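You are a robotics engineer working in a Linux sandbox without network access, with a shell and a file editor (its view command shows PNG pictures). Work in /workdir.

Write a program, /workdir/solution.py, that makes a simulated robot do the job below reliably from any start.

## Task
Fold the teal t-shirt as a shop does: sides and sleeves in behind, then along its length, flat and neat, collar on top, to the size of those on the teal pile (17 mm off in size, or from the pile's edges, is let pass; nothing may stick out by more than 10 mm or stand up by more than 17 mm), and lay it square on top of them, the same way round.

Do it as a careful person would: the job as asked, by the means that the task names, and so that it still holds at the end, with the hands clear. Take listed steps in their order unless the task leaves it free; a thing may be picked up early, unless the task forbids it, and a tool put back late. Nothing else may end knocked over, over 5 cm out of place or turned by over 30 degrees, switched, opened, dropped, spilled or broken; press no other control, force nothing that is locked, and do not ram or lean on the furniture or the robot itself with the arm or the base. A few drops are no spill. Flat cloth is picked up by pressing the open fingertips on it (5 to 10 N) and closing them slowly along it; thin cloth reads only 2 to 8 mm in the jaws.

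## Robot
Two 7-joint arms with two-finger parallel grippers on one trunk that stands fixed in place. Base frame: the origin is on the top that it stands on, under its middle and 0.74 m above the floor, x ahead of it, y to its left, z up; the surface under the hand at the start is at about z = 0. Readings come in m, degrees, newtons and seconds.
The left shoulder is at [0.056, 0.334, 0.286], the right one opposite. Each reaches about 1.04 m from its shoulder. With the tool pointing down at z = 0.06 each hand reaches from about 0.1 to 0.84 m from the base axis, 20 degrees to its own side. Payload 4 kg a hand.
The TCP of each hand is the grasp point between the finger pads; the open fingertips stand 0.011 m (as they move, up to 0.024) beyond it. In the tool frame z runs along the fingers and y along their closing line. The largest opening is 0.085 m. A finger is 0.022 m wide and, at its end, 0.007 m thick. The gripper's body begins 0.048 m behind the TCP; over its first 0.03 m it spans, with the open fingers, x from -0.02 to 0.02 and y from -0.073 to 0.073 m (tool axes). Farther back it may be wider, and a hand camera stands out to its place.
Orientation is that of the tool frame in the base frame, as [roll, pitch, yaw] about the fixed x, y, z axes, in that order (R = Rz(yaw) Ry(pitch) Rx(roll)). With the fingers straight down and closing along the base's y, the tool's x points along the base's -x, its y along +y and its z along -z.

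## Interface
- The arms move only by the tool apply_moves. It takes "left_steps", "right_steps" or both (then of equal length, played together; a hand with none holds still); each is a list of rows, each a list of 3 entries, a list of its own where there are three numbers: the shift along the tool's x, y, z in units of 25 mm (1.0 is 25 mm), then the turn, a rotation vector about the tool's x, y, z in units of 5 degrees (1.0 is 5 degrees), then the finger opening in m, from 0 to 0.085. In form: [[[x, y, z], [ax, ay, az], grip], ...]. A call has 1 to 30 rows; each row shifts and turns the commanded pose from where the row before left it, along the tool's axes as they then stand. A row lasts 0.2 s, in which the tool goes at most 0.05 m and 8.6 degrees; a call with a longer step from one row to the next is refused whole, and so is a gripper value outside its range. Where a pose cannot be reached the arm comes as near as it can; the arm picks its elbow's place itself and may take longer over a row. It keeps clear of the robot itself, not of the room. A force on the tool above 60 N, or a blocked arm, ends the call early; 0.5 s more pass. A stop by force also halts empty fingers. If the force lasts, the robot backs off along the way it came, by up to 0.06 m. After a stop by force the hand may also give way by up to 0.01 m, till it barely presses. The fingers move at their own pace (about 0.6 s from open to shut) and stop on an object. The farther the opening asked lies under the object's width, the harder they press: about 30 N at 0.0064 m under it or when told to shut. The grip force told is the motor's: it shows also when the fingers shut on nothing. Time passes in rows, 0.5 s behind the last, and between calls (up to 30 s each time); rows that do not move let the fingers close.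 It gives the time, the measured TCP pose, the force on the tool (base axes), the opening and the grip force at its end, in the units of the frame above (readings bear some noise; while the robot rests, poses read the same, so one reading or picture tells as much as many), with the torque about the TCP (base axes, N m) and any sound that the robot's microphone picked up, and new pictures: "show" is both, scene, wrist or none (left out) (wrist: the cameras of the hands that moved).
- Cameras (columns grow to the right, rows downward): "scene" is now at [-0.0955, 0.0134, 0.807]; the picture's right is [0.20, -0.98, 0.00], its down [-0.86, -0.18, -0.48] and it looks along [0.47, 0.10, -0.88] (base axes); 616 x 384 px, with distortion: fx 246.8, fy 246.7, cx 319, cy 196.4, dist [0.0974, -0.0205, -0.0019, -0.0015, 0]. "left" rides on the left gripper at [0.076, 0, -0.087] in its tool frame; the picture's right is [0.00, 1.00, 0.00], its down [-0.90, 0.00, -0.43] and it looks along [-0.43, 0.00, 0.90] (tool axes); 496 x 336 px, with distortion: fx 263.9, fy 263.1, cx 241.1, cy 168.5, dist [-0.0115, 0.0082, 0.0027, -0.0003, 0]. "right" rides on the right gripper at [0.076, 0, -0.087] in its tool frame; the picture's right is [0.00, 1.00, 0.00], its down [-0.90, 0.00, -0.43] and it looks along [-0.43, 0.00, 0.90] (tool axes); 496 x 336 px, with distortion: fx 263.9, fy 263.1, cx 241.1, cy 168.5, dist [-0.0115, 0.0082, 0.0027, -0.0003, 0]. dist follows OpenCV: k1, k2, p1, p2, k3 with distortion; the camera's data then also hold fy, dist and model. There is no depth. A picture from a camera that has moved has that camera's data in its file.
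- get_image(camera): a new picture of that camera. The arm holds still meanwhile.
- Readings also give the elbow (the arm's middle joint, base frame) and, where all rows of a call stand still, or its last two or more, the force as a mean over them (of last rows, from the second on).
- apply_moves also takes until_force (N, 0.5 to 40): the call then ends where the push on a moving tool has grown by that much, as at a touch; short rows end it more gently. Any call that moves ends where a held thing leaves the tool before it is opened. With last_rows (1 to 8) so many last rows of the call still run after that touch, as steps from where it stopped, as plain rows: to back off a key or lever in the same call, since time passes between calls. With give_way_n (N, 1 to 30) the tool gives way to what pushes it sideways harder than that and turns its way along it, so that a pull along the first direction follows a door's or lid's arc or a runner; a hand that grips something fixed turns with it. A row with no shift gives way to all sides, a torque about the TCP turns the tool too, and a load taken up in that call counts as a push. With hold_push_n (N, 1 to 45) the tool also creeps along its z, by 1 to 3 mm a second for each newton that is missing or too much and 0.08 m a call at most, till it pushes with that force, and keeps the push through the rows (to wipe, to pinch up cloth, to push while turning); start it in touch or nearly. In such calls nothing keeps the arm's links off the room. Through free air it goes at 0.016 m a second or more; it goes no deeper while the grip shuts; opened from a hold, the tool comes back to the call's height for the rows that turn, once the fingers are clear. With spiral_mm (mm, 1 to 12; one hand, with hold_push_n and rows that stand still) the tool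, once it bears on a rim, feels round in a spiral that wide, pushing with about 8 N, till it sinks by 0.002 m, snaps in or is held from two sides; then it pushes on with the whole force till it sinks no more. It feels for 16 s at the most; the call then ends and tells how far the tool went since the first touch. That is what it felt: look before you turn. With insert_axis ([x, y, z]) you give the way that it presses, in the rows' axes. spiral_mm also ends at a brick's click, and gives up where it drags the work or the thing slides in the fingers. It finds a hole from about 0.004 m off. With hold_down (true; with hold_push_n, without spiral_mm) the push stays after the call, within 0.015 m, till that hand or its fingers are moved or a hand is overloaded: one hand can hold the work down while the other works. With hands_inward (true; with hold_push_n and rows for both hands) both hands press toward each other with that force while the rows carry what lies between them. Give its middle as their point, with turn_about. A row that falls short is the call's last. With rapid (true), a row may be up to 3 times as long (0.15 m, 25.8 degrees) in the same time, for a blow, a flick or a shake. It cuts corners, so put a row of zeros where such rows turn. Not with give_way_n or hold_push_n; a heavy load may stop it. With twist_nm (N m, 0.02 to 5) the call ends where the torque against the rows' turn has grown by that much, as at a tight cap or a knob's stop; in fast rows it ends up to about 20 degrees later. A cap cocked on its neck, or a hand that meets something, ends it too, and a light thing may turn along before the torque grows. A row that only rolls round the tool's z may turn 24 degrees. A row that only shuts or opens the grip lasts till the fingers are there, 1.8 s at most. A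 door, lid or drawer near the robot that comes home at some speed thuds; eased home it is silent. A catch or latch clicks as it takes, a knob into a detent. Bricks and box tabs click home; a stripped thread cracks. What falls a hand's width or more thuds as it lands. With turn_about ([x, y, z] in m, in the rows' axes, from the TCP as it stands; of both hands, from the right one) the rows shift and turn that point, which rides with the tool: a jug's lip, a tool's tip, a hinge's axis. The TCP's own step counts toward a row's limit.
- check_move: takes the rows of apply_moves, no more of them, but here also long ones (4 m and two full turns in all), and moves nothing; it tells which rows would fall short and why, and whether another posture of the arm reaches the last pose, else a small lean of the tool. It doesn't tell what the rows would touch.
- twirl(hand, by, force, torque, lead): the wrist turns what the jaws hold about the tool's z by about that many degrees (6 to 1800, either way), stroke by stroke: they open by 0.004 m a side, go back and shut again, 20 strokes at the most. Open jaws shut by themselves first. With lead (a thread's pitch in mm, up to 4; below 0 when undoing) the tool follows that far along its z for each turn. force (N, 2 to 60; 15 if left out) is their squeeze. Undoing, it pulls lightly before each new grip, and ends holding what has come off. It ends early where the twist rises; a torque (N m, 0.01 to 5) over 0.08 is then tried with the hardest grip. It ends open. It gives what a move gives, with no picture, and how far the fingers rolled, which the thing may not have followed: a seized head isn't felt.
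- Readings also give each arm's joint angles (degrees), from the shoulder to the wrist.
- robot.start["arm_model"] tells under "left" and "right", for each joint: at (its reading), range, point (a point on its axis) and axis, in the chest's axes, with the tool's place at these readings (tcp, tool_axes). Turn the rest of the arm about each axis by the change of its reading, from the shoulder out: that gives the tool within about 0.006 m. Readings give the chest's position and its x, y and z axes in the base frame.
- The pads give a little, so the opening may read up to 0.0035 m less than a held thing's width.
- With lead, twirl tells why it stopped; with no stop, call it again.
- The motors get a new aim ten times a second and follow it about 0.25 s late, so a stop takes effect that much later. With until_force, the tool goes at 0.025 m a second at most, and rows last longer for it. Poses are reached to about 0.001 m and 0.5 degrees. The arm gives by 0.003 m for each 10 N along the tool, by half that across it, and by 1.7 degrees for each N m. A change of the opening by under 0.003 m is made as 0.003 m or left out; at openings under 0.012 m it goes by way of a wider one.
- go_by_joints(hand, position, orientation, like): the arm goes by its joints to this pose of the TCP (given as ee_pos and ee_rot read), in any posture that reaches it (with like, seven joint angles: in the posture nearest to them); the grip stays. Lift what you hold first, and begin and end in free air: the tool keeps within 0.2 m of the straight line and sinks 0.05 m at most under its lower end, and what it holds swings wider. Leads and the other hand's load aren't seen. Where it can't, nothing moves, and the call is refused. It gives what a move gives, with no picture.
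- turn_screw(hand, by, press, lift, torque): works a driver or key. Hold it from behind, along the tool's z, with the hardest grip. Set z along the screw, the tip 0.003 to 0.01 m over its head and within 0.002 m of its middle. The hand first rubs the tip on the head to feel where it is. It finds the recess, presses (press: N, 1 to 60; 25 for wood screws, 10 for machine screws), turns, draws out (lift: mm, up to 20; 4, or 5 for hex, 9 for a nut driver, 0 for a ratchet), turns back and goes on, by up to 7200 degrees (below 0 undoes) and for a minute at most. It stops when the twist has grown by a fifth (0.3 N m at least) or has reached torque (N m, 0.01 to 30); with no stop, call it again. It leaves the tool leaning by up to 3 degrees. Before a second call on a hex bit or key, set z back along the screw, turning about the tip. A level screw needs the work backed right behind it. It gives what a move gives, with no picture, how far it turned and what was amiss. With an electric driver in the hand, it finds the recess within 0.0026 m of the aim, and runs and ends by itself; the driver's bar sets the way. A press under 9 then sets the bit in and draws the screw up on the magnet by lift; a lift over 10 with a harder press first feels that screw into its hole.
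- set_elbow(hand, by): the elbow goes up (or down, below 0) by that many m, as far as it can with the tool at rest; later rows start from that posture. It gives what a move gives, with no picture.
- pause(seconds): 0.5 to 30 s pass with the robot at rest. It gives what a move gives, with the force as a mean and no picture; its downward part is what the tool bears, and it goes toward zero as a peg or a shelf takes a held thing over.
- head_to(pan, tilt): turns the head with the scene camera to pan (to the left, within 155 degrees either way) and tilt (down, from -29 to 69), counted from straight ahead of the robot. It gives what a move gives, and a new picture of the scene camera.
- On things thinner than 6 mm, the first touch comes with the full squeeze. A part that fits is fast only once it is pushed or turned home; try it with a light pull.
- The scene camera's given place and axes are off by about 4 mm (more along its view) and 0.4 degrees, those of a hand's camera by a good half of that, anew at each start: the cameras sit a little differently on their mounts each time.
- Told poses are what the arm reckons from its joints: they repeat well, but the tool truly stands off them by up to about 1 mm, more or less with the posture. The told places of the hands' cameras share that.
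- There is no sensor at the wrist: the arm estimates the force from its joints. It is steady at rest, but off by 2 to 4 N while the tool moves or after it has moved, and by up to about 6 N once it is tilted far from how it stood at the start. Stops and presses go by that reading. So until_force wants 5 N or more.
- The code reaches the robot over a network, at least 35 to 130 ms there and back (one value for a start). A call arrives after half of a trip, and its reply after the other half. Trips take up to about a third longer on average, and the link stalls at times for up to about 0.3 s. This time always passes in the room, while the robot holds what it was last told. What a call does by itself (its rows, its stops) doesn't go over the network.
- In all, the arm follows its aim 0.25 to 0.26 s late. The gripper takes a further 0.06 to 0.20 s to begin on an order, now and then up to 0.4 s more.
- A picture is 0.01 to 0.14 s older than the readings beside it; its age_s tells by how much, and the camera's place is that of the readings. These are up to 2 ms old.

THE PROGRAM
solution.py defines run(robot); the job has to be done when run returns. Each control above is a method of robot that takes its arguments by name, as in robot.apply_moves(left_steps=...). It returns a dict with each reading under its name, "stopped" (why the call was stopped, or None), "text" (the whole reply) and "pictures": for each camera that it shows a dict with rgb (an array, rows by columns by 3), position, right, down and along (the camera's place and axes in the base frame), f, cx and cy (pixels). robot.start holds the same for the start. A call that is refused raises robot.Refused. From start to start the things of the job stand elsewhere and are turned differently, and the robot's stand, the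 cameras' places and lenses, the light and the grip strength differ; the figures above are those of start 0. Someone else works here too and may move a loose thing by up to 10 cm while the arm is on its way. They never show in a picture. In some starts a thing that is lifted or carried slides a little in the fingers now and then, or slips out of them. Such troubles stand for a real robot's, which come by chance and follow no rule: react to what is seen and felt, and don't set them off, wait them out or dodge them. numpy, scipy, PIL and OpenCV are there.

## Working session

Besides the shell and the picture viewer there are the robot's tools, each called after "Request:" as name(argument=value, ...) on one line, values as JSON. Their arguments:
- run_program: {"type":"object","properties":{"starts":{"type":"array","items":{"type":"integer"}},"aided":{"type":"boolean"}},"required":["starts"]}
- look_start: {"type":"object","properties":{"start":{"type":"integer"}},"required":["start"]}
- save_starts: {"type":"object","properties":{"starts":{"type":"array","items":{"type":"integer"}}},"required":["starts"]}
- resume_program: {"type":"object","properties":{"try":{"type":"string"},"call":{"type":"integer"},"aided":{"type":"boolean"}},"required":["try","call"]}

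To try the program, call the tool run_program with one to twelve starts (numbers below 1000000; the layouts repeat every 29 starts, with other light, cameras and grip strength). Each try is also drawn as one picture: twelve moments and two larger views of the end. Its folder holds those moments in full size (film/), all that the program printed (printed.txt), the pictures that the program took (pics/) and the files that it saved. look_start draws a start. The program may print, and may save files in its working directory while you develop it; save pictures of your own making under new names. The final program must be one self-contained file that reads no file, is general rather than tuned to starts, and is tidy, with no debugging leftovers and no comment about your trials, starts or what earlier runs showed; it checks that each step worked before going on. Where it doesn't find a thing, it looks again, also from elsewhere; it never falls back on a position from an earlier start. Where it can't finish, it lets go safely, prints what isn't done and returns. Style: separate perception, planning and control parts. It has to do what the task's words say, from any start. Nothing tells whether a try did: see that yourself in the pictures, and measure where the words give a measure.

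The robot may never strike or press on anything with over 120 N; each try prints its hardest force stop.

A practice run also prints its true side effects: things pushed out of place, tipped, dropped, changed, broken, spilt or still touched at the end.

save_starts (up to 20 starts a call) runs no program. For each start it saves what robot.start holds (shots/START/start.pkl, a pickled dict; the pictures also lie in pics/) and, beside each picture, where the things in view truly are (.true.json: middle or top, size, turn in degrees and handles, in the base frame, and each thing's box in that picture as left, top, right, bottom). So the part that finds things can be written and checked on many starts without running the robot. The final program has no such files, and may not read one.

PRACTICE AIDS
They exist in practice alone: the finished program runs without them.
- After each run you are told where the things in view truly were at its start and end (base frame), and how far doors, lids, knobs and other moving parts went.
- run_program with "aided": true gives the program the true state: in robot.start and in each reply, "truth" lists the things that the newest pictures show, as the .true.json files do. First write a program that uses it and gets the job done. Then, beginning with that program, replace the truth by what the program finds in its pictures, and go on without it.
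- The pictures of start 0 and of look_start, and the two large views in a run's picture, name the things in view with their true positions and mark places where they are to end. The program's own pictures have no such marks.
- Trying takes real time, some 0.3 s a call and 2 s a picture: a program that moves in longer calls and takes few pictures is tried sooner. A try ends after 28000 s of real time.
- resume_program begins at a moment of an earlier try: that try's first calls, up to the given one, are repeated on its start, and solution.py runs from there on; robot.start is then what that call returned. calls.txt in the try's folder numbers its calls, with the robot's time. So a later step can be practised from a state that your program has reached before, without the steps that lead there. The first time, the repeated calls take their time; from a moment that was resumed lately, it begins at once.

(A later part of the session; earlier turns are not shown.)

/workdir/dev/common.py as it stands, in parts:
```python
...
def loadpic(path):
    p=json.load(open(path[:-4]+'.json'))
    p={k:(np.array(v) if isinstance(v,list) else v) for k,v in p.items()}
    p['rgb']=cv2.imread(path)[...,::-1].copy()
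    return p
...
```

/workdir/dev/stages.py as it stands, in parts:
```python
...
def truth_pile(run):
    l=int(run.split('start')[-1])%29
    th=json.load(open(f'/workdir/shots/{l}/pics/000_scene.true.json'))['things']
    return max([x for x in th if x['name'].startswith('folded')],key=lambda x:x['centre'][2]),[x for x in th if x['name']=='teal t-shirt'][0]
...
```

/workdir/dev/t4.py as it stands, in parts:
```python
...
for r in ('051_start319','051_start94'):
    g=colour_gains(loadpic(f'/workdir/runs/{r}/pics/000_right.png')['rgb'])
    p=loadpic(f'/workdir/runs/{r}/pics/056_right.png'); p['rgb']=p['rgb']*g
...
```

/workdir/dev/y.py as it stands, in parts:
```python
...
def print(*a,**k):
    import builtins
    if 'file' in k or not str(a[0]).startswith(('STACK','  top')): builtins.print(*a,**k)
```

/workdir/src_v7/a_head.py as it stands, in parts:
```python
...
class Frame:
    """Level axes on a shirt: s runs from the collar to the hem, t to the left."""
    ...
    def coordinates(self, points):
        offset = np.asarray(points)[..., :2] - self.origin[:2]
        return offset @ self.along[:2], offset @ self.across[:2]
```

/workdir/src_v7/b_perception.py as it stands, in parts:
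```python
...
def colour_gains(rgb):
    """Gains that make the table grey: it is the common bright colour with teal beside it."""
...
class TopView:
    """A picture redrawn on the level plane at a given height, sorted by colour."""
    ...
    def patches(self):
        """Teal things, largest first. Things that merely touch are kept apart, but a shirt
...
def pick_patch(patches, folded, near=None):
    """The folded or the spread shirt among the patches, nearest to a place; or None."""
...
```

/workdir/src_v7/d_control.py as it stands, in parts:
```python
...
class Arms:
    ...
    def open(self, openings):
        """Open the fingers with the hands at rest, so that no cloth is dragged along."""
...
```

Request:
run_program(starts=[324,325,326,327,328,329,330,331,332,333,334,335])

```text
start 324: the program ran to its end; ended at 250 s after 109 calls; force stops 0; side effects: none; picture: runs/053_start324/film.png
truly, at the start (base frame, m): teal t-shirt middle [0.393, 0.007, 0.002], its own corners (two of the hem, then the upper outer ends) [[0.617, -0.169, 0.002], [0.631, 0.164, 0.002], [0.288, 0.264, 0.003], [0.268, -0.24, 0.003]], the middle of its top edge [0.19, 0.015, 0.002], 100% lying open; folded teal t-shirt middle [0.471, -0.38, 0.031], turned 69.0 degrees; folded teal t-shirt middle [0.461, -0.383, 0.01], turned 67.0 degrees; dye lot cards box middle [0.565, 0.385, 0.03], turned -90.0 degrees; purple shade leaf middle [0.386, 0.495, 0.016], turned -91.0 degrees; orange shade leaf middle [0.312, 0.495, 0.016], turned -89.0 degrees; leaf rest middle [0.275, 0.495, 0.007], turned -90.0 degrees; blue shade leaf middle [0.238, 0.495, 0.016], turned -93.0 degrees
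truly, at the end (base frame, m): teal t-shirt middle [0.475, -0.382, 0.053], its own corners (two of the hem, then the upper outer ends) [[0.378, -0.358, 0.047], [0.414, -0.326, 0.053], [0.402, -0.394, 0.053], [0.448, -0.311, 0.057]], the middle of its top edge [0.363, -0.349, 0.043], 27% lying open; dye lot cards box middle [0.565, 0.385, 0.03], turned -90.0 degrees; purple shade leaf middle [0.386, 0.495, 0.016], turned -91.0 degrees; folded teal t-shirt middle [0.471, -0.38, 0.031], turned 69.0 degrees; orange shade leaf middle [0.312, 0.495, 0.016], turned -89.0 degrees; folded teal t-shirt middle [0.461, -0.383, 0.01], turned 67.0 degrees; leaf rest middle [0.275, 0.495, 0.007], turned -90.0 degrees; blue shade leaf middle [0.238, 0.495, 0.016], turned -93.0 degrees; yellow shade leaf middle [0.164, 0.495, 0.016], turned -88.0 degrees
The shirt lies folded on the pile.

start 325: the program ran to its end; ended at 237 s after 109 calls; force stops 0; side effects: none; picture: runs/053_start325/film.png
truly, at the start (base frame, m): teal t-shirt middle [0.384, 0.017, 0.002], its own corners (two of the hem, then the upper outer ends) [[0.615, -0.15, 0.002], [0.616, 0.183, 0.002], [0.27, 0.269, 0.003], [0.269, -0.235, 0.003]], the middle of its top edge [0.181, 0.017, 0.002], 100% lying open; folded teal t-shirt middle [0.383, -0.374, 0.031], turned 94.0 degrees; folded teal t-shirt middle [0.371, -0.38, 0.01], turned 91.0 degrees; dye lot cards box middle [0.565, 0.385, 0.03], turned -90.0 degrees; purple shade leaf middle [0.386, 0.495, 0.016], turned -91.0 degrees
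truly, at the end (base frame, m): teal t-shirt middle [0.38, -0.369, 0.053], its own corners (two of the hem, then the upper outer ends) [[0.308, -0.388, 0.049], [0.304, -0.334, 0.051], [0.35, -0.407, 0.059], [0.326, -0.309, 0.061]], the middle of its top edge [0.264, -0.378, 0.036], 27% lying open; dye lot cards box middle [0.565, 0.385, 0.03], turned -90.0 degrees; purple shade leaf middle [0.386, 0.495, 0.016], turned -91.0 degrees; folded teal t-shirt middle [0.384, -0.374, 0.031], turned 94.0 degrees; orange shade leaf middle [0.312, 0.495, 0.016], turned -89.0 degrees; folded teal t-shirt middle [0.371, -0.38, 0.01], turned 91.0 degrees; leaf rest middle [0.275, 0.495, 0.007], turned -90.0 degrees; blue shade leaf middle [0.238, 0.495, 0.016], turned -93.0 degrees; yellow shade leaf middle [0.164, 0.495, 0.016], turned -88.0 degrees
The shirt lies folded on the pile.

start 326: the program ran to its end; ended at 236 s after 109 calls; force stops 0; side effects: none; picture: runs/053_start326/film.png
truly, at the start (base frame, m): teal t-shirt middle [0.342, 0.092, 0.002], its own corners (two of the hem, then the upper outer ends) [[0.589, -0.05, 0.002], [0.555, 0.282, 0.002], [0.202, 0.331, 0.003], [0.254, -0.17, 0.003]], the middle of its top edge [0.14, 0.071, 0.002], 100% lying open; dye lot cards box middle [0.515, 0.485, 0.03], turned -90.0 degrees; folded teal t-shirt middle [0.296, -0.301, 0.031], turned 95.0 degrees; folded teal t-shirt middle [0.284, -0.309, 0.01], turned 93.0 degrees; purple shade leaf middle [0.336, 0.595, 0.016], turned -91.0 degrees; orange shade leaf middle [0.262, 0.595, 0.016], turned -89.0 degrees
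truly, at the end (base frame, m): teal t-shirt middle [0.301, -0.308, 0.054], its own corners (two of the hem, then the upper outer ends) [[0.197, -0.337, 0.043], [0.211, -0.282, 0.048], [0.261, -0.279, 0.067], [0.254, -0.295, 0.062]], the middle of its top edge [0.193, -0.32, 0.043], 27% lying open; dye lot cards box middle [0.515, 0.485, 0.03], turned -90.0 degrees; folded teal t-shirt middle [0.296, -0.301, 0.031], turned 95.0 degrees; folded teal t-shirt middle [0.284, -0.309, 0.01], turned 93.0 degrees; purple shade leaf middle [0.336, 0.595, 0.016], turned -91.0 degrees; orange shade leaf middle [0.262, 0.595, 0.016], turned -89.0 degrees; leaf rest middle [0.225, 0.595, 0.007], turned -90.0 degrees; blue shade leaf middle [0.188, 0.595, 0.016], turned -93.0 degrees
The shirt lies folded on the pile.

start 327: the program ran to its end; ended at 262 s after 115 calls; force stops 0; side effects: none; picture: runs/053_start327/film.png
truly, at the start (base frame, m): teal t-shirt middle [0.422, 0.1, 0.002], its own corners (two of the hem, then the upper outer ends) [[0.65, -0.071, 0.002], [0.657, 0.262, 0.002], [0.312, 0.355, 0.003], [0.302, -0.15, 0.003]], the middle of its top edge [0.219, 0.104, 0.002], 100% lying open; dye lot cards box middle [0.565, 0.485, 0.03], turned -90.0 degrees; folded teal t-shirt middle [0.501, -0.239, 0.031], turned 101.0 degrees; purple shade leaf middle [0.386, 0.595, 0.016], turned -91.0 degrees; folded teal t-shirt middle [0.49, -0.252, 0.01], turned 98.0 degrees; orange shade leaf middle [0.312, 0.595, 0.016], turned -89.0 degrees; leaf rest middle [0.275, 0.595, 0.007], turned -90.0 degrees; blue shade leaf middle [0.238, 0.595, 0.016], turned -93.0 degrees; yellow shade leaf middle [0.164, 0.595, 0.016], turned -88.0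 degrees
truly, at the end (base frame, m): teal t-shirt middle [0.503, -0.238, 0.053], its own corners (two of the hem, then the upper outer ends) [[0.423, -0.303, 0.049], [0.41, -0.207, 0.043], [0.47, -0.27, 0.046], [0.435, -0.219, 0.056]], the middle of its top edge [0.388, -0.258, 0.043], 28% lying open; folded teal t-shirt middle [0.501, -0.239, 0.031], turned 101.0 degrees; dye lot cards box middle [0.565, 0.485, 0.03], turned -90.0 degrees; folded teal t-shirt middle [0.49, -0.251, 0.01], turned 98.0 degrees; purple shade leaf middle [0.386, 0.595, 0.016], turned -91.0 degrees; orange shade leaf middle [0.312, 0.595, 0.016], turned -89.0 degrees; leaf rest middle [0.275, 0.595, 0.007], turned -90.0 degrees; blue shade leaf middle [0.238, 0.595, 0.016], turned -93.0 degrees; yellow shade leaf middle [0.164, 0.595, 0.016], turned -88.0 degrees
The shirt lies folded on the pile.

start 328: the program ran to its end; ended at 240 s after 109 calls; force stops 0; side effects: none; picture: runs/053_start328/film.png
truly, at the start (base frame, m): teal t-shirt middle [0.412, -0.117, 0.002], its own corners (two of the hem, then the upper outer ends) [[0.639, -0.289, 0.002], [0.648, 0.043, 0.002], [0.304, 0.138, 0.003], [0.291, -0.366, 0.003]], the middle of its top edge [0.209, -0.112, 0.002], 100% lying open; dye lot cards box middle [0.615, 0.285, 0.03], turned -90.0 degrees; folded teal t-shirt middle [0.57, -0.489, 0.031], turned 94.0 degrees; folded teal t-shirt middle [0.558, -0.496, 0.01], turned 92.0 degrees; purple shade leaf middle [0.436, 0.395, 0.016], turned -91.0 degrees; orange shade leaf middle [0.362, 0.395, 0.016], turned -89.0 degrees; leaf rest middle [0.325, 0.395, 0.007], turned -90.0 degrees; blue shade leaf middle [0.288, 0.395, 0.016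], turned -93.0 degrees
truly, at the end (base frame, m): teal t-shirt middle [0.579, -0.488, 0.054], its own corners (two of the hem, then the upper outer ends) [[0.5, -0.519, 0.052], [0.486, -0.45, 0.046], [0.534, -0.505, 0.059], [0.53, -0.437, 0.055]], the middle of its top edge [0.462, -0.507, 0.043], 27% lying open; purple shade leaf middle [0.436, 0.395, 0.016], turned -91.0 degrees; orange shade leaf middle [0.362, 0.395, 0.016], turned -89.0 degrees; leaf rest middle [0.325, 0.395, 0.007], turned -90.0 degrees; blue shade leaf middle [0.288, 0.395, 0.016], turned -93.0 degrees; folded teal t-shirt middle [0.571, -0.489, 0.031], turned 94.0 degrees; dye lot cards box middle [0.615, 0.285, 0.03], turned -90.0 degrees; folded teal t-shirt middle [0.558, -0.496, 0.01], turned 92.0 degrees; yellow shade leaf middle [0.214, 0.395, 0.016], turned -88.0 degrees; back cover middle [0.41, 0.63, 0.036], turned -90.0 degrees; leaflet middle [0.609, 0.63, 0.133], turned -90.0 degrees; cover rest middle [0.41, 0.63, 0.007], turned -90.0 degrees; binding jig middle [0.305, 0.63, 0.032], turned -90.0 degrees
The shirt lies folded on the pile.

start 329: the program ran to its end; ended at 240 s after 109 calls; force stops 0; side effects: none; picture: runs/053_start329/film.png
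truly, at the start (base frame, m): teal t-shirt middle [0.364, -0.059, 0.002], its own corners (two of the hem, then the upper outer ends) [[0.603, -0.214, 0.002], [0.587, 0.119, 0.002], [0.237, 0.187, 0.003], [0.262, -0.317, 0.003]], the middle of its top edge [0.161, -0.07, 0.002], 100% lying open; folded teal t-shirt middle [0.465, -0.428, 0.031], turned 109.0 degrees; folded teal t-shirt middle [0.457, -0.438, 0.01], turned 106.0 degrees; dye lot cards box middle [0.565, 0.335, 0.03], turned -90.0 degrees; purple shade leaf middle [0.386, 0.445, 0.016], turned -91.0 degrees; orange shade leaf middle [0.312, 0.445, 0.016], turned -89.0 degrees; leaf rest middle [0.275, 0.445, 0.007], turned -90.0 degrees; blue shade leaf middle [0.238, 0.445, 0.016], turned -93.0 degrees
truly, at the end (base frame, m): teal t-shirt middle [0.465, -0.428, 0.053], its own corners (two of the hem, then the upper outer ends) [[0.391, -0.496, 0.057], [0.365, -0.423, 0.05], [0.424, -0.465, 0.051], [0.403, -0.385, 0.062]], the middle of its top edge [0.363, -0.474, 0.043], 28% lying open; purple shade leaf middle [0.386, 0.445, 0.016], turned -91.0 degrees; dye lot cards box middle [0.565, 0.335, 0.03], turned -90.0 degrees; orange shade leaf middle [0.312, 0.445, 0.016], turned -89.0 degrees; folded teal t-shirt middle [0.466, -0.428, 0.031], turned 108.0 degrees; leaf rest middle [0.275, 0.445, 0.007], turned -90.0 degrees; blue shade leaf middle [0.238, 0.445, 0.016], turned -93.0 degrees; folded teal t-shirt middle [0.457, -0.438, 0.01], turned 106.0 degrees; yellow shade leaf middle [0.164, 0.445, 0.016], turned -88.0 degrees; leaflet middle [0.559, 0.68, 0.133], turned -90.0 degrees; back cover middle [0.36, 0.68, 0.036], turned -90.0 degrees; cover rest middle [0.36, 0.68, 0.007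], turned -90.0 degrees
The shirt lies folded on the pile.

start 330: the program ran to its end; ended at 287 s after 131 calls; force stops 0; side effects: none; picture: runs/053_start330/film.png
truly, at the start (base frame, m): teal t-shirt middle [0.403, -0.067, 0.002], its own corners (two of the hem, then the upper outer ends) [[0.636, -0.232, 0.002], [0.633, 0.101, 0.002], [0.286, 0.184, 0.003], [0.29, -0.32, 0.003]], the middle of its top edge [0.2, -0.068, 0.002], 100% lying open; folded teal t-shirt middle [0.427, -0.432, 0.031], turned 106.0 degrees; folded teal t-shirt middle [0.418, -0.444, 0.01], turned 104.0 degrees; dye lot cards box middle [0.565, 0.335, 0.03], turned -90.0 degrees
truly, at the end (base frame, m): teal t-shirt middle [0.424, -0.428, 0.053], its own corners (two of the hem, then the upper outer ends) [[0.326, -0.505, 0.049], [0.327, -0.396, 0.044], [0.364, -0.473, 0.05], [0.378, -0.382, 0.068]], the middle of its top edge [0.327, -0.471, 0.044], 27% lying open; purple shade leaf middle [0.386, 0.445, 0.016], turned -91.0 degrees; dye lot cards box middle [0.565, 0.335, 0.03], turned -90.0 degrees; orange shade leaf middle [0.312, 0.445, 0.016], turned -89.0 degrees; folded teal t-shirt middle [0.428, -0.432, 0.031], turned 106.0 degrees; leaf rest middle [0.275, 0.445, 0.007], turned -90.0 degrees; blue shade leaf middle [0.238, 0.445, 0.016], turned -93.0 degrees; folded teal t-shirt middle [0.418, -0.444, 0.01], turned 104.0 degrees; yellow shade leaf middle [0.164, 0.445, 0.016], turned -88.0 degrees; leaflet middle [0.559, 0.68, 0.133], turned -90.0 degrees; back cover middle [0.36, 0.68, 0.036], turned -90.0 degrees; cover rest middle [0.36, 0.68, 0.007], turned -90.0 degrees
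The shirt lies folded on the pile.

start 331: the program ran to its end; ended at 236 s after 109 calls; force stops 0; side effects: none; picture: runs/053_start331/film.png
truly, at the start (base frame, m): teal t-shirt middle [0.39, 0.003, 0.002], its own corners (two of the hem, then the upper outer ends) [[0.629, -0.153, 0.002], [0.613, 0.18, 0.002], [0.263, 0.249, 0.003], [0.287, -0.255, 0.003]], the middle of its top edge [0.187, -0.007, 0.002], 100% lying open; folded teal t-shirt middle [0.409, -0.375, 0.031], turned 100.0 degrees; folded teal t-shirt middle [0.398, -0.387, 0.01], turned 98.0 degrees; dye lot cards box middle [0.615, 0.385, 0.03], turned -90.0 degrees; purple shade leaf middle [0.436, 0.495, 0.016], turned -91.0 degrees; orange shade leaf middle [0.362, 0.495, 0.016], turned -89.0 degrees; leaf rest middle [0.325, 0.495, 0.007], turned -90.0 degrees; blue shade leaf middle [0.288, 0.495, 0.016], turned -93.0 degrees
truly, at the end (base frame, m): teal t-shirt middle [0.409, -0.376, 0.053], its own corners (two of the hem, then the upper outer ends) [[0.324, -0.452, 0.05], [0.327, -0.353, 0.049], [0.36, -0.431, 0.053], [0.354, -0.325, 0.056]], the middle of its top edge [0.297, -0.41, 0.039], 28% lying open; purple shade leaf middle [0.436, 0.495, 0.016], turned -91.0 degrees; orange shade leaf middle [0.362, 0.495, 0.016], turned -89.0 degrees; dye lot cards box middle [0.615, 0.385, 0.03], turned -90.0 degrees; folded teal t-shirt middle [0.41, -0.375, 0.031], turned 100.0 degrees; leaf rest middle [0.325, 0.495, 0.007], turned -90.0 degrees; blue shade leaf middle [0.288, 0.495, 0.016], turned -93.0 degrees; folded teal t-shirt middle [0.398, -0.387, 0.01], turned 98.0 degrees; yellow shade leaf middle [0.214, 0.495, 0.016], turned -88.0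 degrees
The shirt lies folded on the pile.

start 332: the program ran to its end; ended at 242 s after 109 calls; force stops 0; side effects: none; picture: runs/053_start332/film.png
truly, at the start (base frame, m): teal t-shirt middle [0.357, 0.009, 0.002], its own corners (two of the hem, then the upper outer ends) [[0.591, -0.154, 0.002], [0.586, 0.179, 0.002], [0.238, 0.259, 0.003], [0.246, -0.245, 0.003]], the middle of its top edge [0.154, 0.006, 0.002], 100% lying open; folded teal t-shirt middle [0.355, -0.377, 0.031], turned 105.0 degrees; folded teal t-shirt middle [0.345, -0.389, 0.01], turned 102.0 degrees; dye lot cards box middle [0.565, 0.385, 0.03], turned -90.0 degrees; purple shade leaf middle [0.386, 0.495, 0.016], turned -91.0 degrees; orange shade leaf middle [0.312, 0.495, 0.016], turned -89.0 degrees
truly, at the end (base frame, m): teal t-shirt middle [0.358, -0.378, 0.053], its own corners (two of the hem, then the upper outer ends) [[0.265, -0.433, 0.047], [0.281, -0.371, 0.053], [0.315, -0.437, 0.051], [0.3, -0.326, 0.063]], the middle of its top edge [0.254, -0.423, 0.044], 27% lying open; dye lot cards box middle [0.565, 0.385, 0.03], turned -90.0 degrees; purple shade leaf middle [0.386, 0.495, 0.016], turned -91.0 degrees; folded teal t-shirt middle [0.355, -0.377, 0.031], turned 105.0 degrees; orange shade leaf middle [0.312, 0.495, 0.016], turned -89.0 degrees; folded teal t-shirt middle [0.345, -0.389, 0.01], turned 102.0 degrees; leaf rest middle [0.275, 0.495, 0.007], turned -90.0 degrees; blue shade leaf middle [0.238, 0.495, 0.016], turned -93.0 degrees; yellow shade leaf middle [0.164, 0.495, 0.016], turned -88.0 degrees
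The shirt lies folded on the pile.

start 333: the program ran to its end; ended at 242 s after 109 calls; force stops 0; side effects: none; picture: runs/053_start333/film.png
truly, at the start (base frame, m): teal t-shirt middle [0.448, 0.045, 0.002], its own corners (two of the hem, then the upper outer ends) [[0.673, -0.129, 0.002], [0.685, 0.203, 0.002], [0.342, 0.301, 0.003], [0.324, -0.203, 0.003]], the middle of its top edge [0.245, 0.052, 0.002], 100% lying open; dye lot cards box middle [0.615, 0.435, 0.03], turned -90.0 degrees; folded teal t-shirt middle [0.509, -0.35, 0.031], turned 78.0 degrees; purple shade leaf middle [0.436, 0.545, 0.016], turned -91.0 degrees; folded teal t-shirt middle [0.499, -0.349, 0.01], turned 75.0 degrees; orange shade leaf middle [0.362, 0.545, 0.016], turned -89.0 degrees; leaf rest middle [0.325, 0.545, 0.007], turned -90.0 degrees; blue shade leaf middle [0.288, 0.545, 0.016], turned -93.0 degrees
truly, at the end (base frame, m): teal t-shirt middle [0.514, -0.351, 0.053], its own corners (two of the hem, then the upper outer ends) [[0.421, -0.341, 0.05], [0.437, -0.303, 0.048], [0.451, -0.39, 0.052], [0.48, -0.286, 0.06]], the middle of its top edge [0.399, -0.335, 0.043], 27% lying open; folded teal t-shirt middle [0.509, -0.35, 0.031], turned 78.0 degrees; dye lot cards box middle [0.615, 0.435, 0.03], turned -90.0 degrees; purple shade leaf middle [0.436, 0.545, 0.016], turned -91.0 degrees; folded teal t-shirt middle [0.499, -0.349, 0.01], turned 75.0 degrees; orange shade leaf middle [0.362, 0.545, 0.016], turned -89.0 degrees; leaf rest middle [0.325, 0.545, 0.007], turned -90.0 degrees; blue shade leaf middle [0.288, 0.545, 0.016], turned -93.0 degrees; yellow shade leaf middle [0.214, 0.545, 0.016], turned -88.0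 degrees
The shirt lies folded on the pile.

start 334: the program ran to its end; ended at 237 s after 109 calls; force stops 0; side effects: none; picture: runs/053_start334/film.png
truly, at the start (base frame, m): teal t-shirt middle [0.321, 0.091, 0.002], its own corners (two of the hem, then the upper outer ends) [[0.555, -0.072, 0.002], [0.55, 0.261, 0.002], [0.202, 0.341, 0.003], [0.21, -0.163, 0.003]], the middle of its top edge [0.118, 0.088, 0.002], 100% lying open; dye lot cards box middle [0.565, 0.485, 0.03], turned -90.0 degrees; purple shade leaf middle [0.386, 0.595, 0.016], turned -91.0 degrees; orange shade leaf middle [0.312, 0.595, 0.016], turned -89.0 degrees; folded teal t-shirt middle [0.413, -0.285, 0.031], turned 87.0 degrees; folded teal t-shirt middle [0.403, -0.285, 0.01], turned 85.0 degrees; leaf rest middle [0.275, 0.595, 0.007], turned -90.0 degrees; blue shade leaf middle [0.238, 0.595, 0.016], turned -93.0 degrees; yellow shade leaf middle [0.164, 0.595, 0.016], turned -88.0 degrees
truly, at the end (base frame, m): teal t-shirt middle [0.417, -0.282, 0.054], its own corners (two of the hem, then the upper outer ends) [[0.34, -0.28, 0.051], [0.313, -0.247, 0.046], [0.382, -0.304, 0.056], [0.372, -0.212, 0.057]], the middle of its top edge [0.313, -0.271, 0.043], 25% lying open; folded teal t-shirt middle [0.413, -0.285, 0.031], turned 87.0 degrees; dye lot cards box middle [0.565, 0.485, 0.03], turned -90.0 degrees; folded teal t-shirt middle [0.403, -0.285, 0.01], turned 85.0 degrees; purple shade leaf middle [0.386, 0.595, 0.016], turned -91.0 degrees; orange shade leaf middle [0.312, 0.595, 0.016], turned -89.0 degrees; leaf rest middle [0.275, 0.595, 0.007], turned -90.0 degrees; blue shade leaf middle [0.238, 0.595, 0.016],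 turned -93.0 degrees; yellow shade leaf middle [0.164, 0.595, 0.016], turned -88.0 degrees
The shirt lies folded on the pile.

start 335: the program ran to its end; ended at 256 s after 117 calls; force stops 0; side effects: none; picture: runs/053_start335/film.png
truly, at the start (base frame, m): teal t-shirt middle [0.357, -0.058, 0.002], its own corners (two of the hem, then the upper outer ends) [[0.595, -0.216, 0.002], [0.582, 0.117, 0.002], [0.233, 0.189, 0.003], [0.252, -0.315, 0.003]], the middle of its top edge [0.154, -0.066, 0.002], 100% lying open; dye lot cards box middle [0.565, 0.335, 0.03], turned -90.0 degrees; folded teal t-shirt middle [0.362, -0.442, 0.031], turned 103.0 degrees; purple shade leaf middle [0.386, 0.445, 0.016], turned -91.0 degrees; folded teal t-shirt middle [0.352, -0.454, 0.01], turned 100.0 degrees; orange shade leaf middle [0.312, 0.445, 0.016], turned -89.0 degrees; leaf rest middle [0.275, 0.445, 0.007], turned -90.0 degrees; blue shade leaf middle [0.238, 0.445, 0.016], turned -93.0 degrees
truly, at the end (base frame, m): teal t-shirt middle [0.362, -0.443, 0.053], its own corners (two of the hem, then the upper outer ends) [[0.274, -0.491, 0.053], [0.272, -0.429, 0.05], [0.305, -0.473, 0.055], [0.304, -0.406, 0.056]], the middle of its top edge [0.259, -0.489, 0.045], 28% lying open; purple shade leaf middle [0.386, 0.445, 0.016], turned -91.0 degrees; dye lot cards box middle [0.565, 0.335, 0.03], turned -90.0 degrees; orange shade leaf middle [0.312, 0.445, 0.016], turned -89.0 degrees; folded teal t-shirt middle [0.362, -0.441, 0.031], turned 103.0 degrees; leaf rest middle [0.275, 0.445, 0.007], turned -90.0 degrees; blue shade leaf middle [0.238, 0.445, 0.016], turned -93.0 degrees; folded teal t-shirt middle [0.352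, -0.454, 0.01], turned 100.0 degrees; yellow shade leaf middle [0.164, 0.445, 0.016], turned -88.0 degrees; leaflet middle [0.559, 0.68, 0.133], turned -90.0 degrees; back cover middle [0.36, 0.68, 0.036], turned -90.0 degrees; cover rest middle [0.36, 0.68, 0.007], turned -90.0 degrees
The shirt lies folded on the pile.
```

```bash
cd /workdir && cat dev/stacks.py dev/prof.py; python3 dev/stacks.py 053; python3 dev/prof.py 053; ls runs/053_start330 runs/053_start330/film
```

```text
import sys; sys.path.insert(0,'/workdir/dev')
from stages import *
ims=[]
for run in sorted(glob.glob(f'/workdir/runs/{sys.argv[1]}_*'),key=lambda r:int(r.split('start')[-1])):
    try: pl,sh=truth_pile(run)
    except Exception: continue
    f=[f for f in sorted(glob.glob(run+'/pics/*_right.png'))][-1]
    im=cv2.resize(pileview(loadpic(f),pl['centre'],pl['yaw'],0.058),(330,330),interpolation=cv2.INTER_AREA)
    tx=open(run+'/printed.txt').read(); m=re.search(r'VARY (.*)',tx)
    cv2.putText(im,run.split('/')[-1]+' '+(' '.join(str(v) for v in ast.literal_eval(m.group(1)).values()) if m else ''),(3,14),0,0.45,(255,255,0),1); ims.append(im)
n=4 if len(ims)>6 else 3
while len(ims)%n: ims.append(ims[0]*0)
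save('/workdir/viz/a.png',np.vstack([np.hstack(ims[i:i+n]) for i in range(0,len(ims),n)]))
import sys; sys.path.insert(0,'/workdir/dev')
from stages import truth_pile, loadpic
import glob,re,os
exec(''.join(open('/workdir/src/'+f).read() for f in('a_head.py','b_perception.py')))
rows=[]
for rn in sys.argv[1:]:
  for run in sorted(glob.glob(f'/workdir/runs/{rn}_*'),key=lambda r:int(r.split('start')[-1])):
    pl,sh=truth_pile(run); F=Frame(pl['centre'],pl['yaw']-90)
    f=sorted(glob.glob(run+'/pics/*_right.png'))[-1]
    p=loadpic(f); pa=pick_patch(TopView(p,0.056).patches(),True,near=F.origin)
    if pa is None or len(pa.hidden): print(os.path.basename(run),'none'); continue
    s,t=F.coordinates(pa.outline); ss=[-0.085,-0.06,-0.03,0,0.03,0.06,0.085]
    Lp=np.array([t[(abs(s-x)<0.008)].max() for x in ss])*1e3; Rp=np.array([-t[(abs(s-x)<0.008)].min() for x in ss])*1e3
    far=[s[abs(t-x)<0.008].max()*1e3 for x in(0.06,0,-0.06)]; near=[-s[abs(t-x)<0.012].min()*1e3 for x in(0.055,-0.055)]
    mid=(Lp-Rp)/2; k=np.polyfit(ss,mid/1e3,1)
    tx=open(run+('/log.txt' if __import__('os').path.exists(run+'/log.txt') else '/printed.txt')).read(); m=re.search(r'VARY (.*)',tx); tp=re.findall(r'top (\d+) corners',tx)
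    rows.append([*Lp,*Rp,*far,*near,np.degrees(k[0]),k[1]*1e3])
    print('%-14s'%os.path.basename(run),'L',' '.join('%3.0f'%x for x in Lp),'R',' '.join('%3.0f'%x for x in Rp),'far',' '.join('%3.0f'%x for x in far),'near',' '.join('%3.0f'%x for x in near),'yaw %4.1f off %3.0f'%(np.degrees(k[0]),k[1]*1e3),'top',tp[-1] if tp else '-',m.group(1) if m else '')
r=np.array(rows); print('mean',r.mean(0).round(0).astype(int).tolist()); print('sd  ',r.std(0).round(1).tolist())
053_start324   L 102 100  96  87  87  86  85 R  93  93  91  90  87  83  82 far 114 117 113 near 118 114 yaw -0.9 off   2 top - 
053_start325   L 100 101  99  97  94  92  89 R  77  83  83  82  82  82  83 far 112 115 112 near 114 113 yaw -2.6 off   7 top - 
053_start326   L  87  91  88  84  84  83  82 R  98  99  99  97  97  98  97 far 107 110 107 near 109 113 yaw -1.0 off  -6 top - 
053_start327   L  93  95  94  92  89  86  84 R 102 101 100  96  91  89  90 far 108 112 109 near 118 119 yaw  0.6 off  -3 top - 
053_start328   L  91  94  92  88  84  84  82 R  92  95  94  92  89  86  86 far 114 122 119 near 113 111 yaw -0.5 off  -1 top - 
053_start329   L  95  95  94  89  86  84  81 R  91  93  93  92  89  88  85 far 111 114 111 near 111 108 yaw -1.5 off  -1 top - 
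053_start330   L  99  98 101  98  96  90  88 R  93  93  90  89  86  87  88 far 110 113 110 near 115 122 yaw -0.8 off   3 top - 
053_start331   L  93  95  94  88  86  83  83 R  94  93  92  90  86  86  84 far 110 113 110 near 110 105 yaw -0.4 off  -0 top - 
053_start332   L  93  93  91  87  85  84  84 R  99  99  98  95  91  89  89 far 114 117 114 near 108 111 yaw  0.2 off  -3 top - 
053_start333   L  88  89  88  87  82  81  80 R  92  93  92  88  86  87  87 far 112 116 115 near 111 108 yaw -0.5 off  -2 top - 
053_start334   L  94  95  92  88  84  82  81 R  83  87  86  86  85  84  84 far 108 112 110 near 113 110 yaw -2.5 off   2 top - 
053_start335   L  93  94  91  88  85  83  82 R  97  99  98  99  94  90  86 far 110 113 110 near 115 104 yaw -0.3 off  -3 top - 
mean [94, 95, 93, 89, 87, 85, 83, 93, 94, 93, 91, 89, 88, 87, 111, 115, 112, 113, 111, -1, -1]
sd   [4.2, 3.5, 3.8, 4.0, 3.9, 3.1, 2.6, 6.5, 5.1, 4.9, 4.7, 4.0, 4.1, 4.0, 2.2, 3.0, 3.0, 3.1, 5.1, 0.9, 3.4]
runs/053_start330:
calls.txt
film
film.png
pics
printed.txt
solution.py

runs/053_start330/film:
00_0s.png
01_29s.png
02_49s.png
03_68s.png
04_88s.png
05_108s.png
06_125s.png
07_152s.png
08_181s.png
09_214s.png
10_254s.png
11_287s.png
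```

View /workdir/viz/a.png

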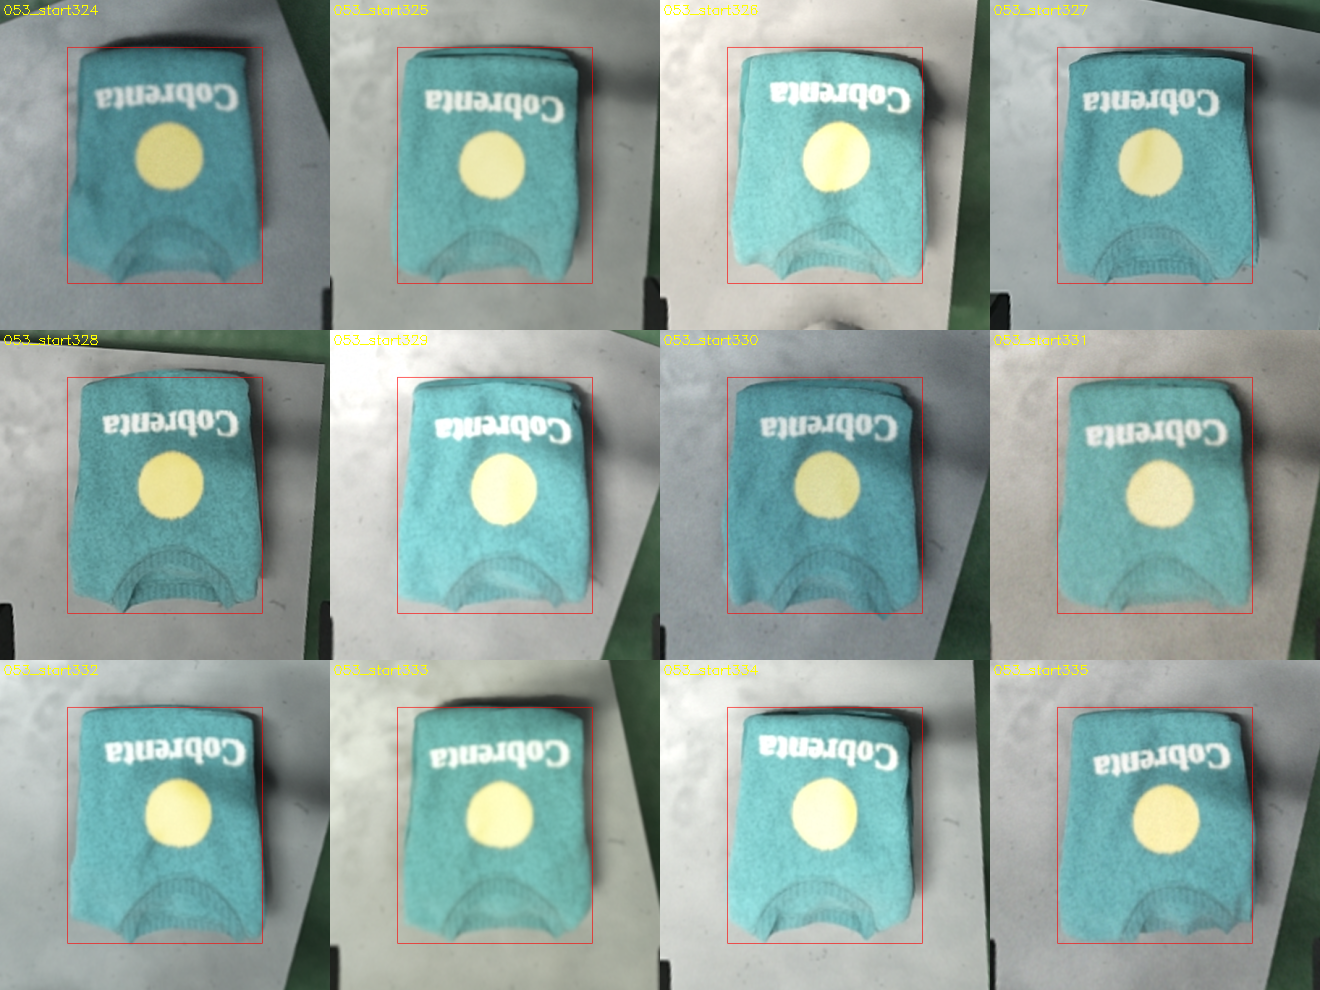

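```bash
cd /workdir && grep TRUE runs/052_start87/log.txt | tail -1; cat dev/stages.py | head -40; python3 - <<'E'
import json,glob
f=sorted(glob.glob('/workdir/shots/*/pics/000_scene.true.json'))[0]
d=json.load(open(f))
d=d if isinstance(d,list) else d.get('things',d)
for t in d:
    if 't-shirt' in t['name']: print(t)
E
ls runs/053_start334/pics | tail -5
```

```text
     TRUE {'name': 'teal t-shirt', 'centre': [0.53, -0.33, 0.054], 'corners': [[0.639, -0.263, 0.05], [0.438, -0.226, 0.051], [0.417, -0.407, 0.056], [0.619, -0.421, 0.055]], 'top_z': 0.071, 'own_corners': [[0.424, -0.352, 0.052], [0.437, -0.291, 0.046], [0.474, -0.373, 0.053], [0.494, -0.262, 0.06]], 'lies_open': 0.27, 'neck': [0.418, -0.322, 0.043]}
import sys; sys.path.insert(0,'/workdir/dev')
from common import *
import glob,re,ast
def truth_pile(run):
    l=int(run.split('start')[-1])%29
    th=json.load(open(f'/workdir/shots/{l}/pics/000_scene.true.json'))['things']
    return max([x for x in th if x['name'].startswith('folded')],key=lambda x:x['centre'][2]),[x for x in th if x['name']=='teal t-shirt'][0]
if __name__=='__main__':
  rows=[]
  for run in sorted(glob.glob(f'/workdir/runs/{sys.argv[1]}_*'),key=lambda r:int(r.split('start')[-1])):
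    if len(sys.argv)>2 and run.split('start')[-1] not in sys.argv[2:]: continue
    pl,sh=truth_pile(run)
    fs=[f for f in sorted(glob.glob(run+'/pics/*.png')) if not os.path.basename(f).startswith('000') and 'scene' not in f]
    r=[]
    for f in fs[3:]:
        p=loadpic(f); c=sh['centre']
        if p['position'][1]<pl['centre'][1]+0.12: im=cv2.resize(pileview(p,pl['centre'],pl['yaw'],0.058),(330,330),interpolation=cv2.INTER_AREA)
        else: im=topview(p,c[0]-0.25,c[0]+0.28,c[1]-0.17,c[1]+0.17,res=0.53/330,grid=False)[:330]
        r.append(im)
    r=np.hstack(r) if r else np.zeros((330,10,3),np.uint8); r=r.copy(); cv2.putText(r,run.split('/')[-1],(3,14),0,0.5,(255,255,0),1); rows.append(r)
  if len(rows)>3:
    W=max(r.shape[1] for r in rows); rows=[np.pad(r,((0,0),(0,W-r.shape[1]),(0,0))) for r in rows]
    if len(rows)%2: rows.append(rows[0]*0)
    rows=[np.hstack(rows[i:i+2]) for i in range(0,len(rows),2)]
  W=max(r.shape[1] for r in rows)
  save('/workdir/viz/a.png',np.vstack([np.pad(r,((0,0),(0,W-r.shape[1]),(0,0))) for r in rows]))
{'name': 'teal t-shirt', 'centre': [0.376, 0.048, 0.002], 'corners': [[0.608, -0.117, 0.002], [0.607, 0.216, 0.002], [0.26, 0.299, 0.003], [0.262, -0.205, 0.003]], 'top_z': 0.009, 'own_corners': [[0.608, -0.117, 0.002], [0.607, 0.216, 0.002], [0.26, 0.299, 0.003], [0.262, -0.205, 0.003]], 'lies_open': 1.0, 'neck': [0.173, 0.047, 0.002], 'box': [261, 137, 405, 249]}
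{'name': 'folded teal t-shirt', 'centre': [0.528, -0.328, 0.031], 'size': [0.189, 0.229, 0.021], 'yaw': 85.0, 'tilt': 0, 'foot_top_z': [0.021, 0.042], 'box': [414, 143, 470, 198]}
{'name': 'folded teal t-shirt', 'centre': [0.518, -0.327, 0.01], 'size': [0.189, 0.229, 0.021], 'yaw': 83.0, 'tilt': 0, 'foot_top_z': [-0.002, 0.022], 'box': [412, 179, 467, 203]}
070_right.png
078_right.json
078_right.png
138_right.json
138_right.png
```

View /workdir/runs/053_start334/film.png

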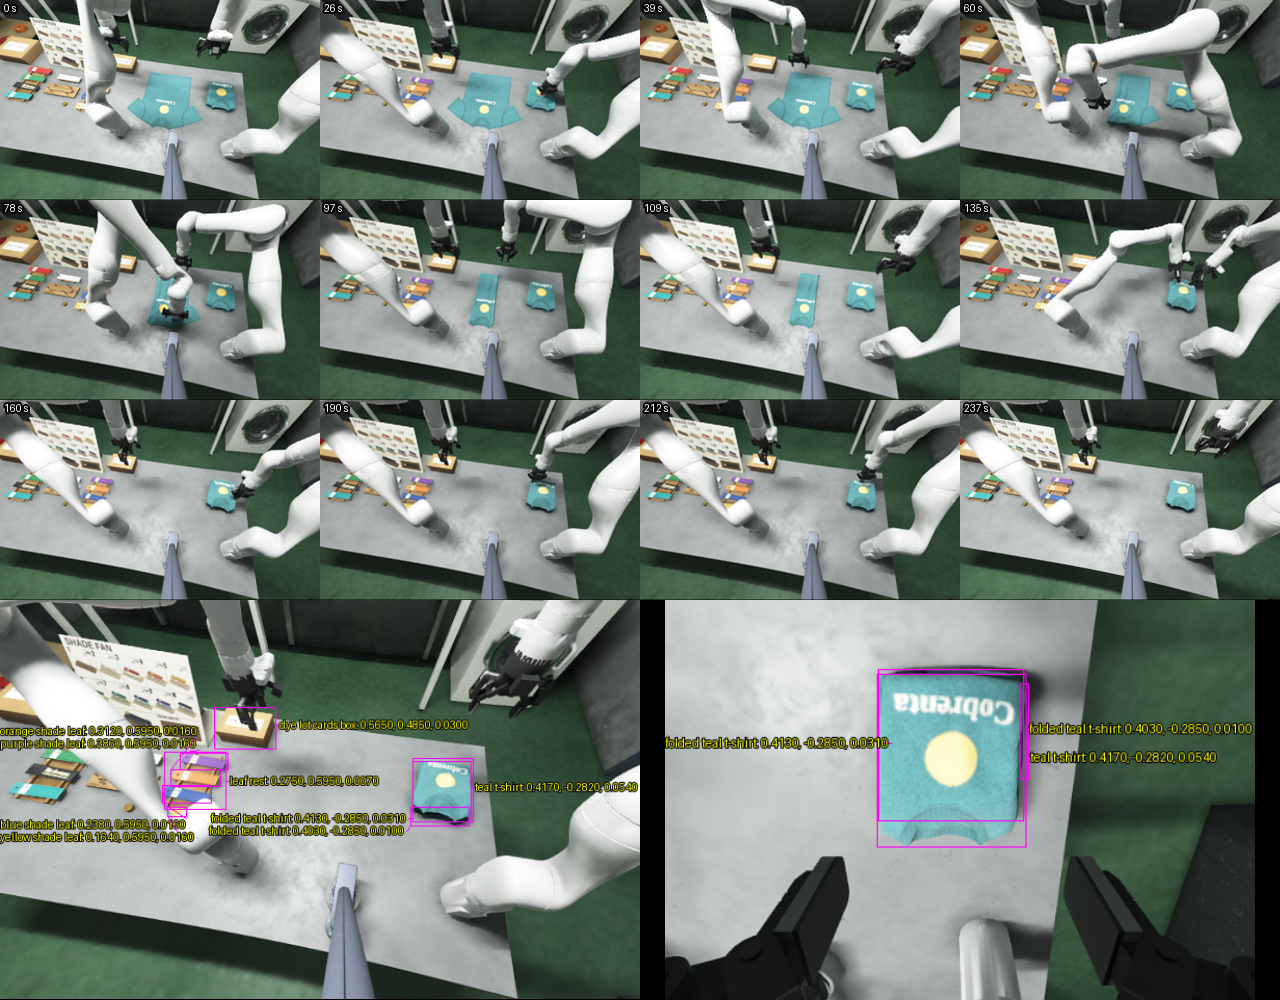

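```bash
cd /workdir && cat > dev/score.py <<'E'
import sys; sys.path.insert(0,'/workdir/dev')
from stages import truth_pile, loadpic
import glob,re,os
exec(''.join(open('/workdir/src/'+f).read() for f in('a_head.py','b_perception.py')))
for rn in sys.argv[1:]:
  for run in sorted(glob.glob(f'/workdir/runs/{rn}_*'),key=lambda r:int(r.split('start')[-1])):
    pl,sh=truth_pile(run); F=Frame(pl['centre'],pl['yaw']-90); W,Ln=pl['size'][:2]
    f=sorted(glob.glob(run+'/pics/*_right.png'))[-1]
    p=loadpic(f); p['rgb']=p['rgb']*colour_gains(loadpic(run+'/pics/000_right.png')['rgb'])
    pa=pick_patch(TopView(p,0.056).patches(),True,near=F.origin)
    if pa is None or len(pa.hidden): print(os.path.basename(run),'none'); continue
    s,t=F.coordinates(pa.outline)
    e=np.array([t.max()-W/2,-t.min()-W/2,s.max()-Ln/2,-s.min()-Ln/2])*1e3
    print('%-14s'%os.path.basename(run),'pile %.0fx%.0f'%(W*1e3,Ln*1e3),'size err %3.0f %3.0f'%(e[0]+e[1],e[2]+e[3]),'edges L R far near',e.round().astype(int).tolist(),open(run+'/printed.txt').read().strip()[-40:])
E
python3 dev/score.py 053
```

```text
053_start324   pile 189x229 size err   4   4 edges L R far near [6, -2, 2, 1] The shirt lies folded on the pile.
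053_start325   pile 189x229 size err  -5   1 edges L R far near [6, -11, 1, 0] The shirt lies folded on the pile.
053_start326   pile 189x229 size err   2  -5 edges L R far near [-3, 5, -4, -1] The shirt lies folded on the pile.
053_start327   pile 189x229 size err   6  -1 edges L R far near [0, 7, -3, 2] The shirt lies folded on the pile.
053_start328   pile 189x229 size err  -0   6 edges L R far near [-1, 0, 7, -1] The shirt lies folded on the pile.
053_start329   pile 189x229 size err  -0  -2 edges L R far near [1, -1, 0, -1] The shirt lies folded on the pile.
053_start330   pile 189x229 size err   4   5 edges L R far near [6, -2, -2, 7] The shirt lies folded on the pile.
053_start331   pile 189x229 size err   2  -0 edges L R far near [2, 0, -1, 1] The shirt lies folded on the pile.
053_start332   pile 189x229 size err   1   2 edges L R far near [-3, 4, 2, 1] The shirt lies folded on the pile.
053_start333   pile 189x229 size err  -5   1 edges L R far near [-5, 0, 3, -2] The shirt lies folded on the pile.
053_start334   pile 189x229 size err  -7  -4 edges L R far near [1, -8, -3, -1] The shirt lies folded on the pile.
053_start335   pile 189x229 size err   4  -2 edges L R far near [0, 4, -1, 0] The shirt lies folded on the pile.
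```

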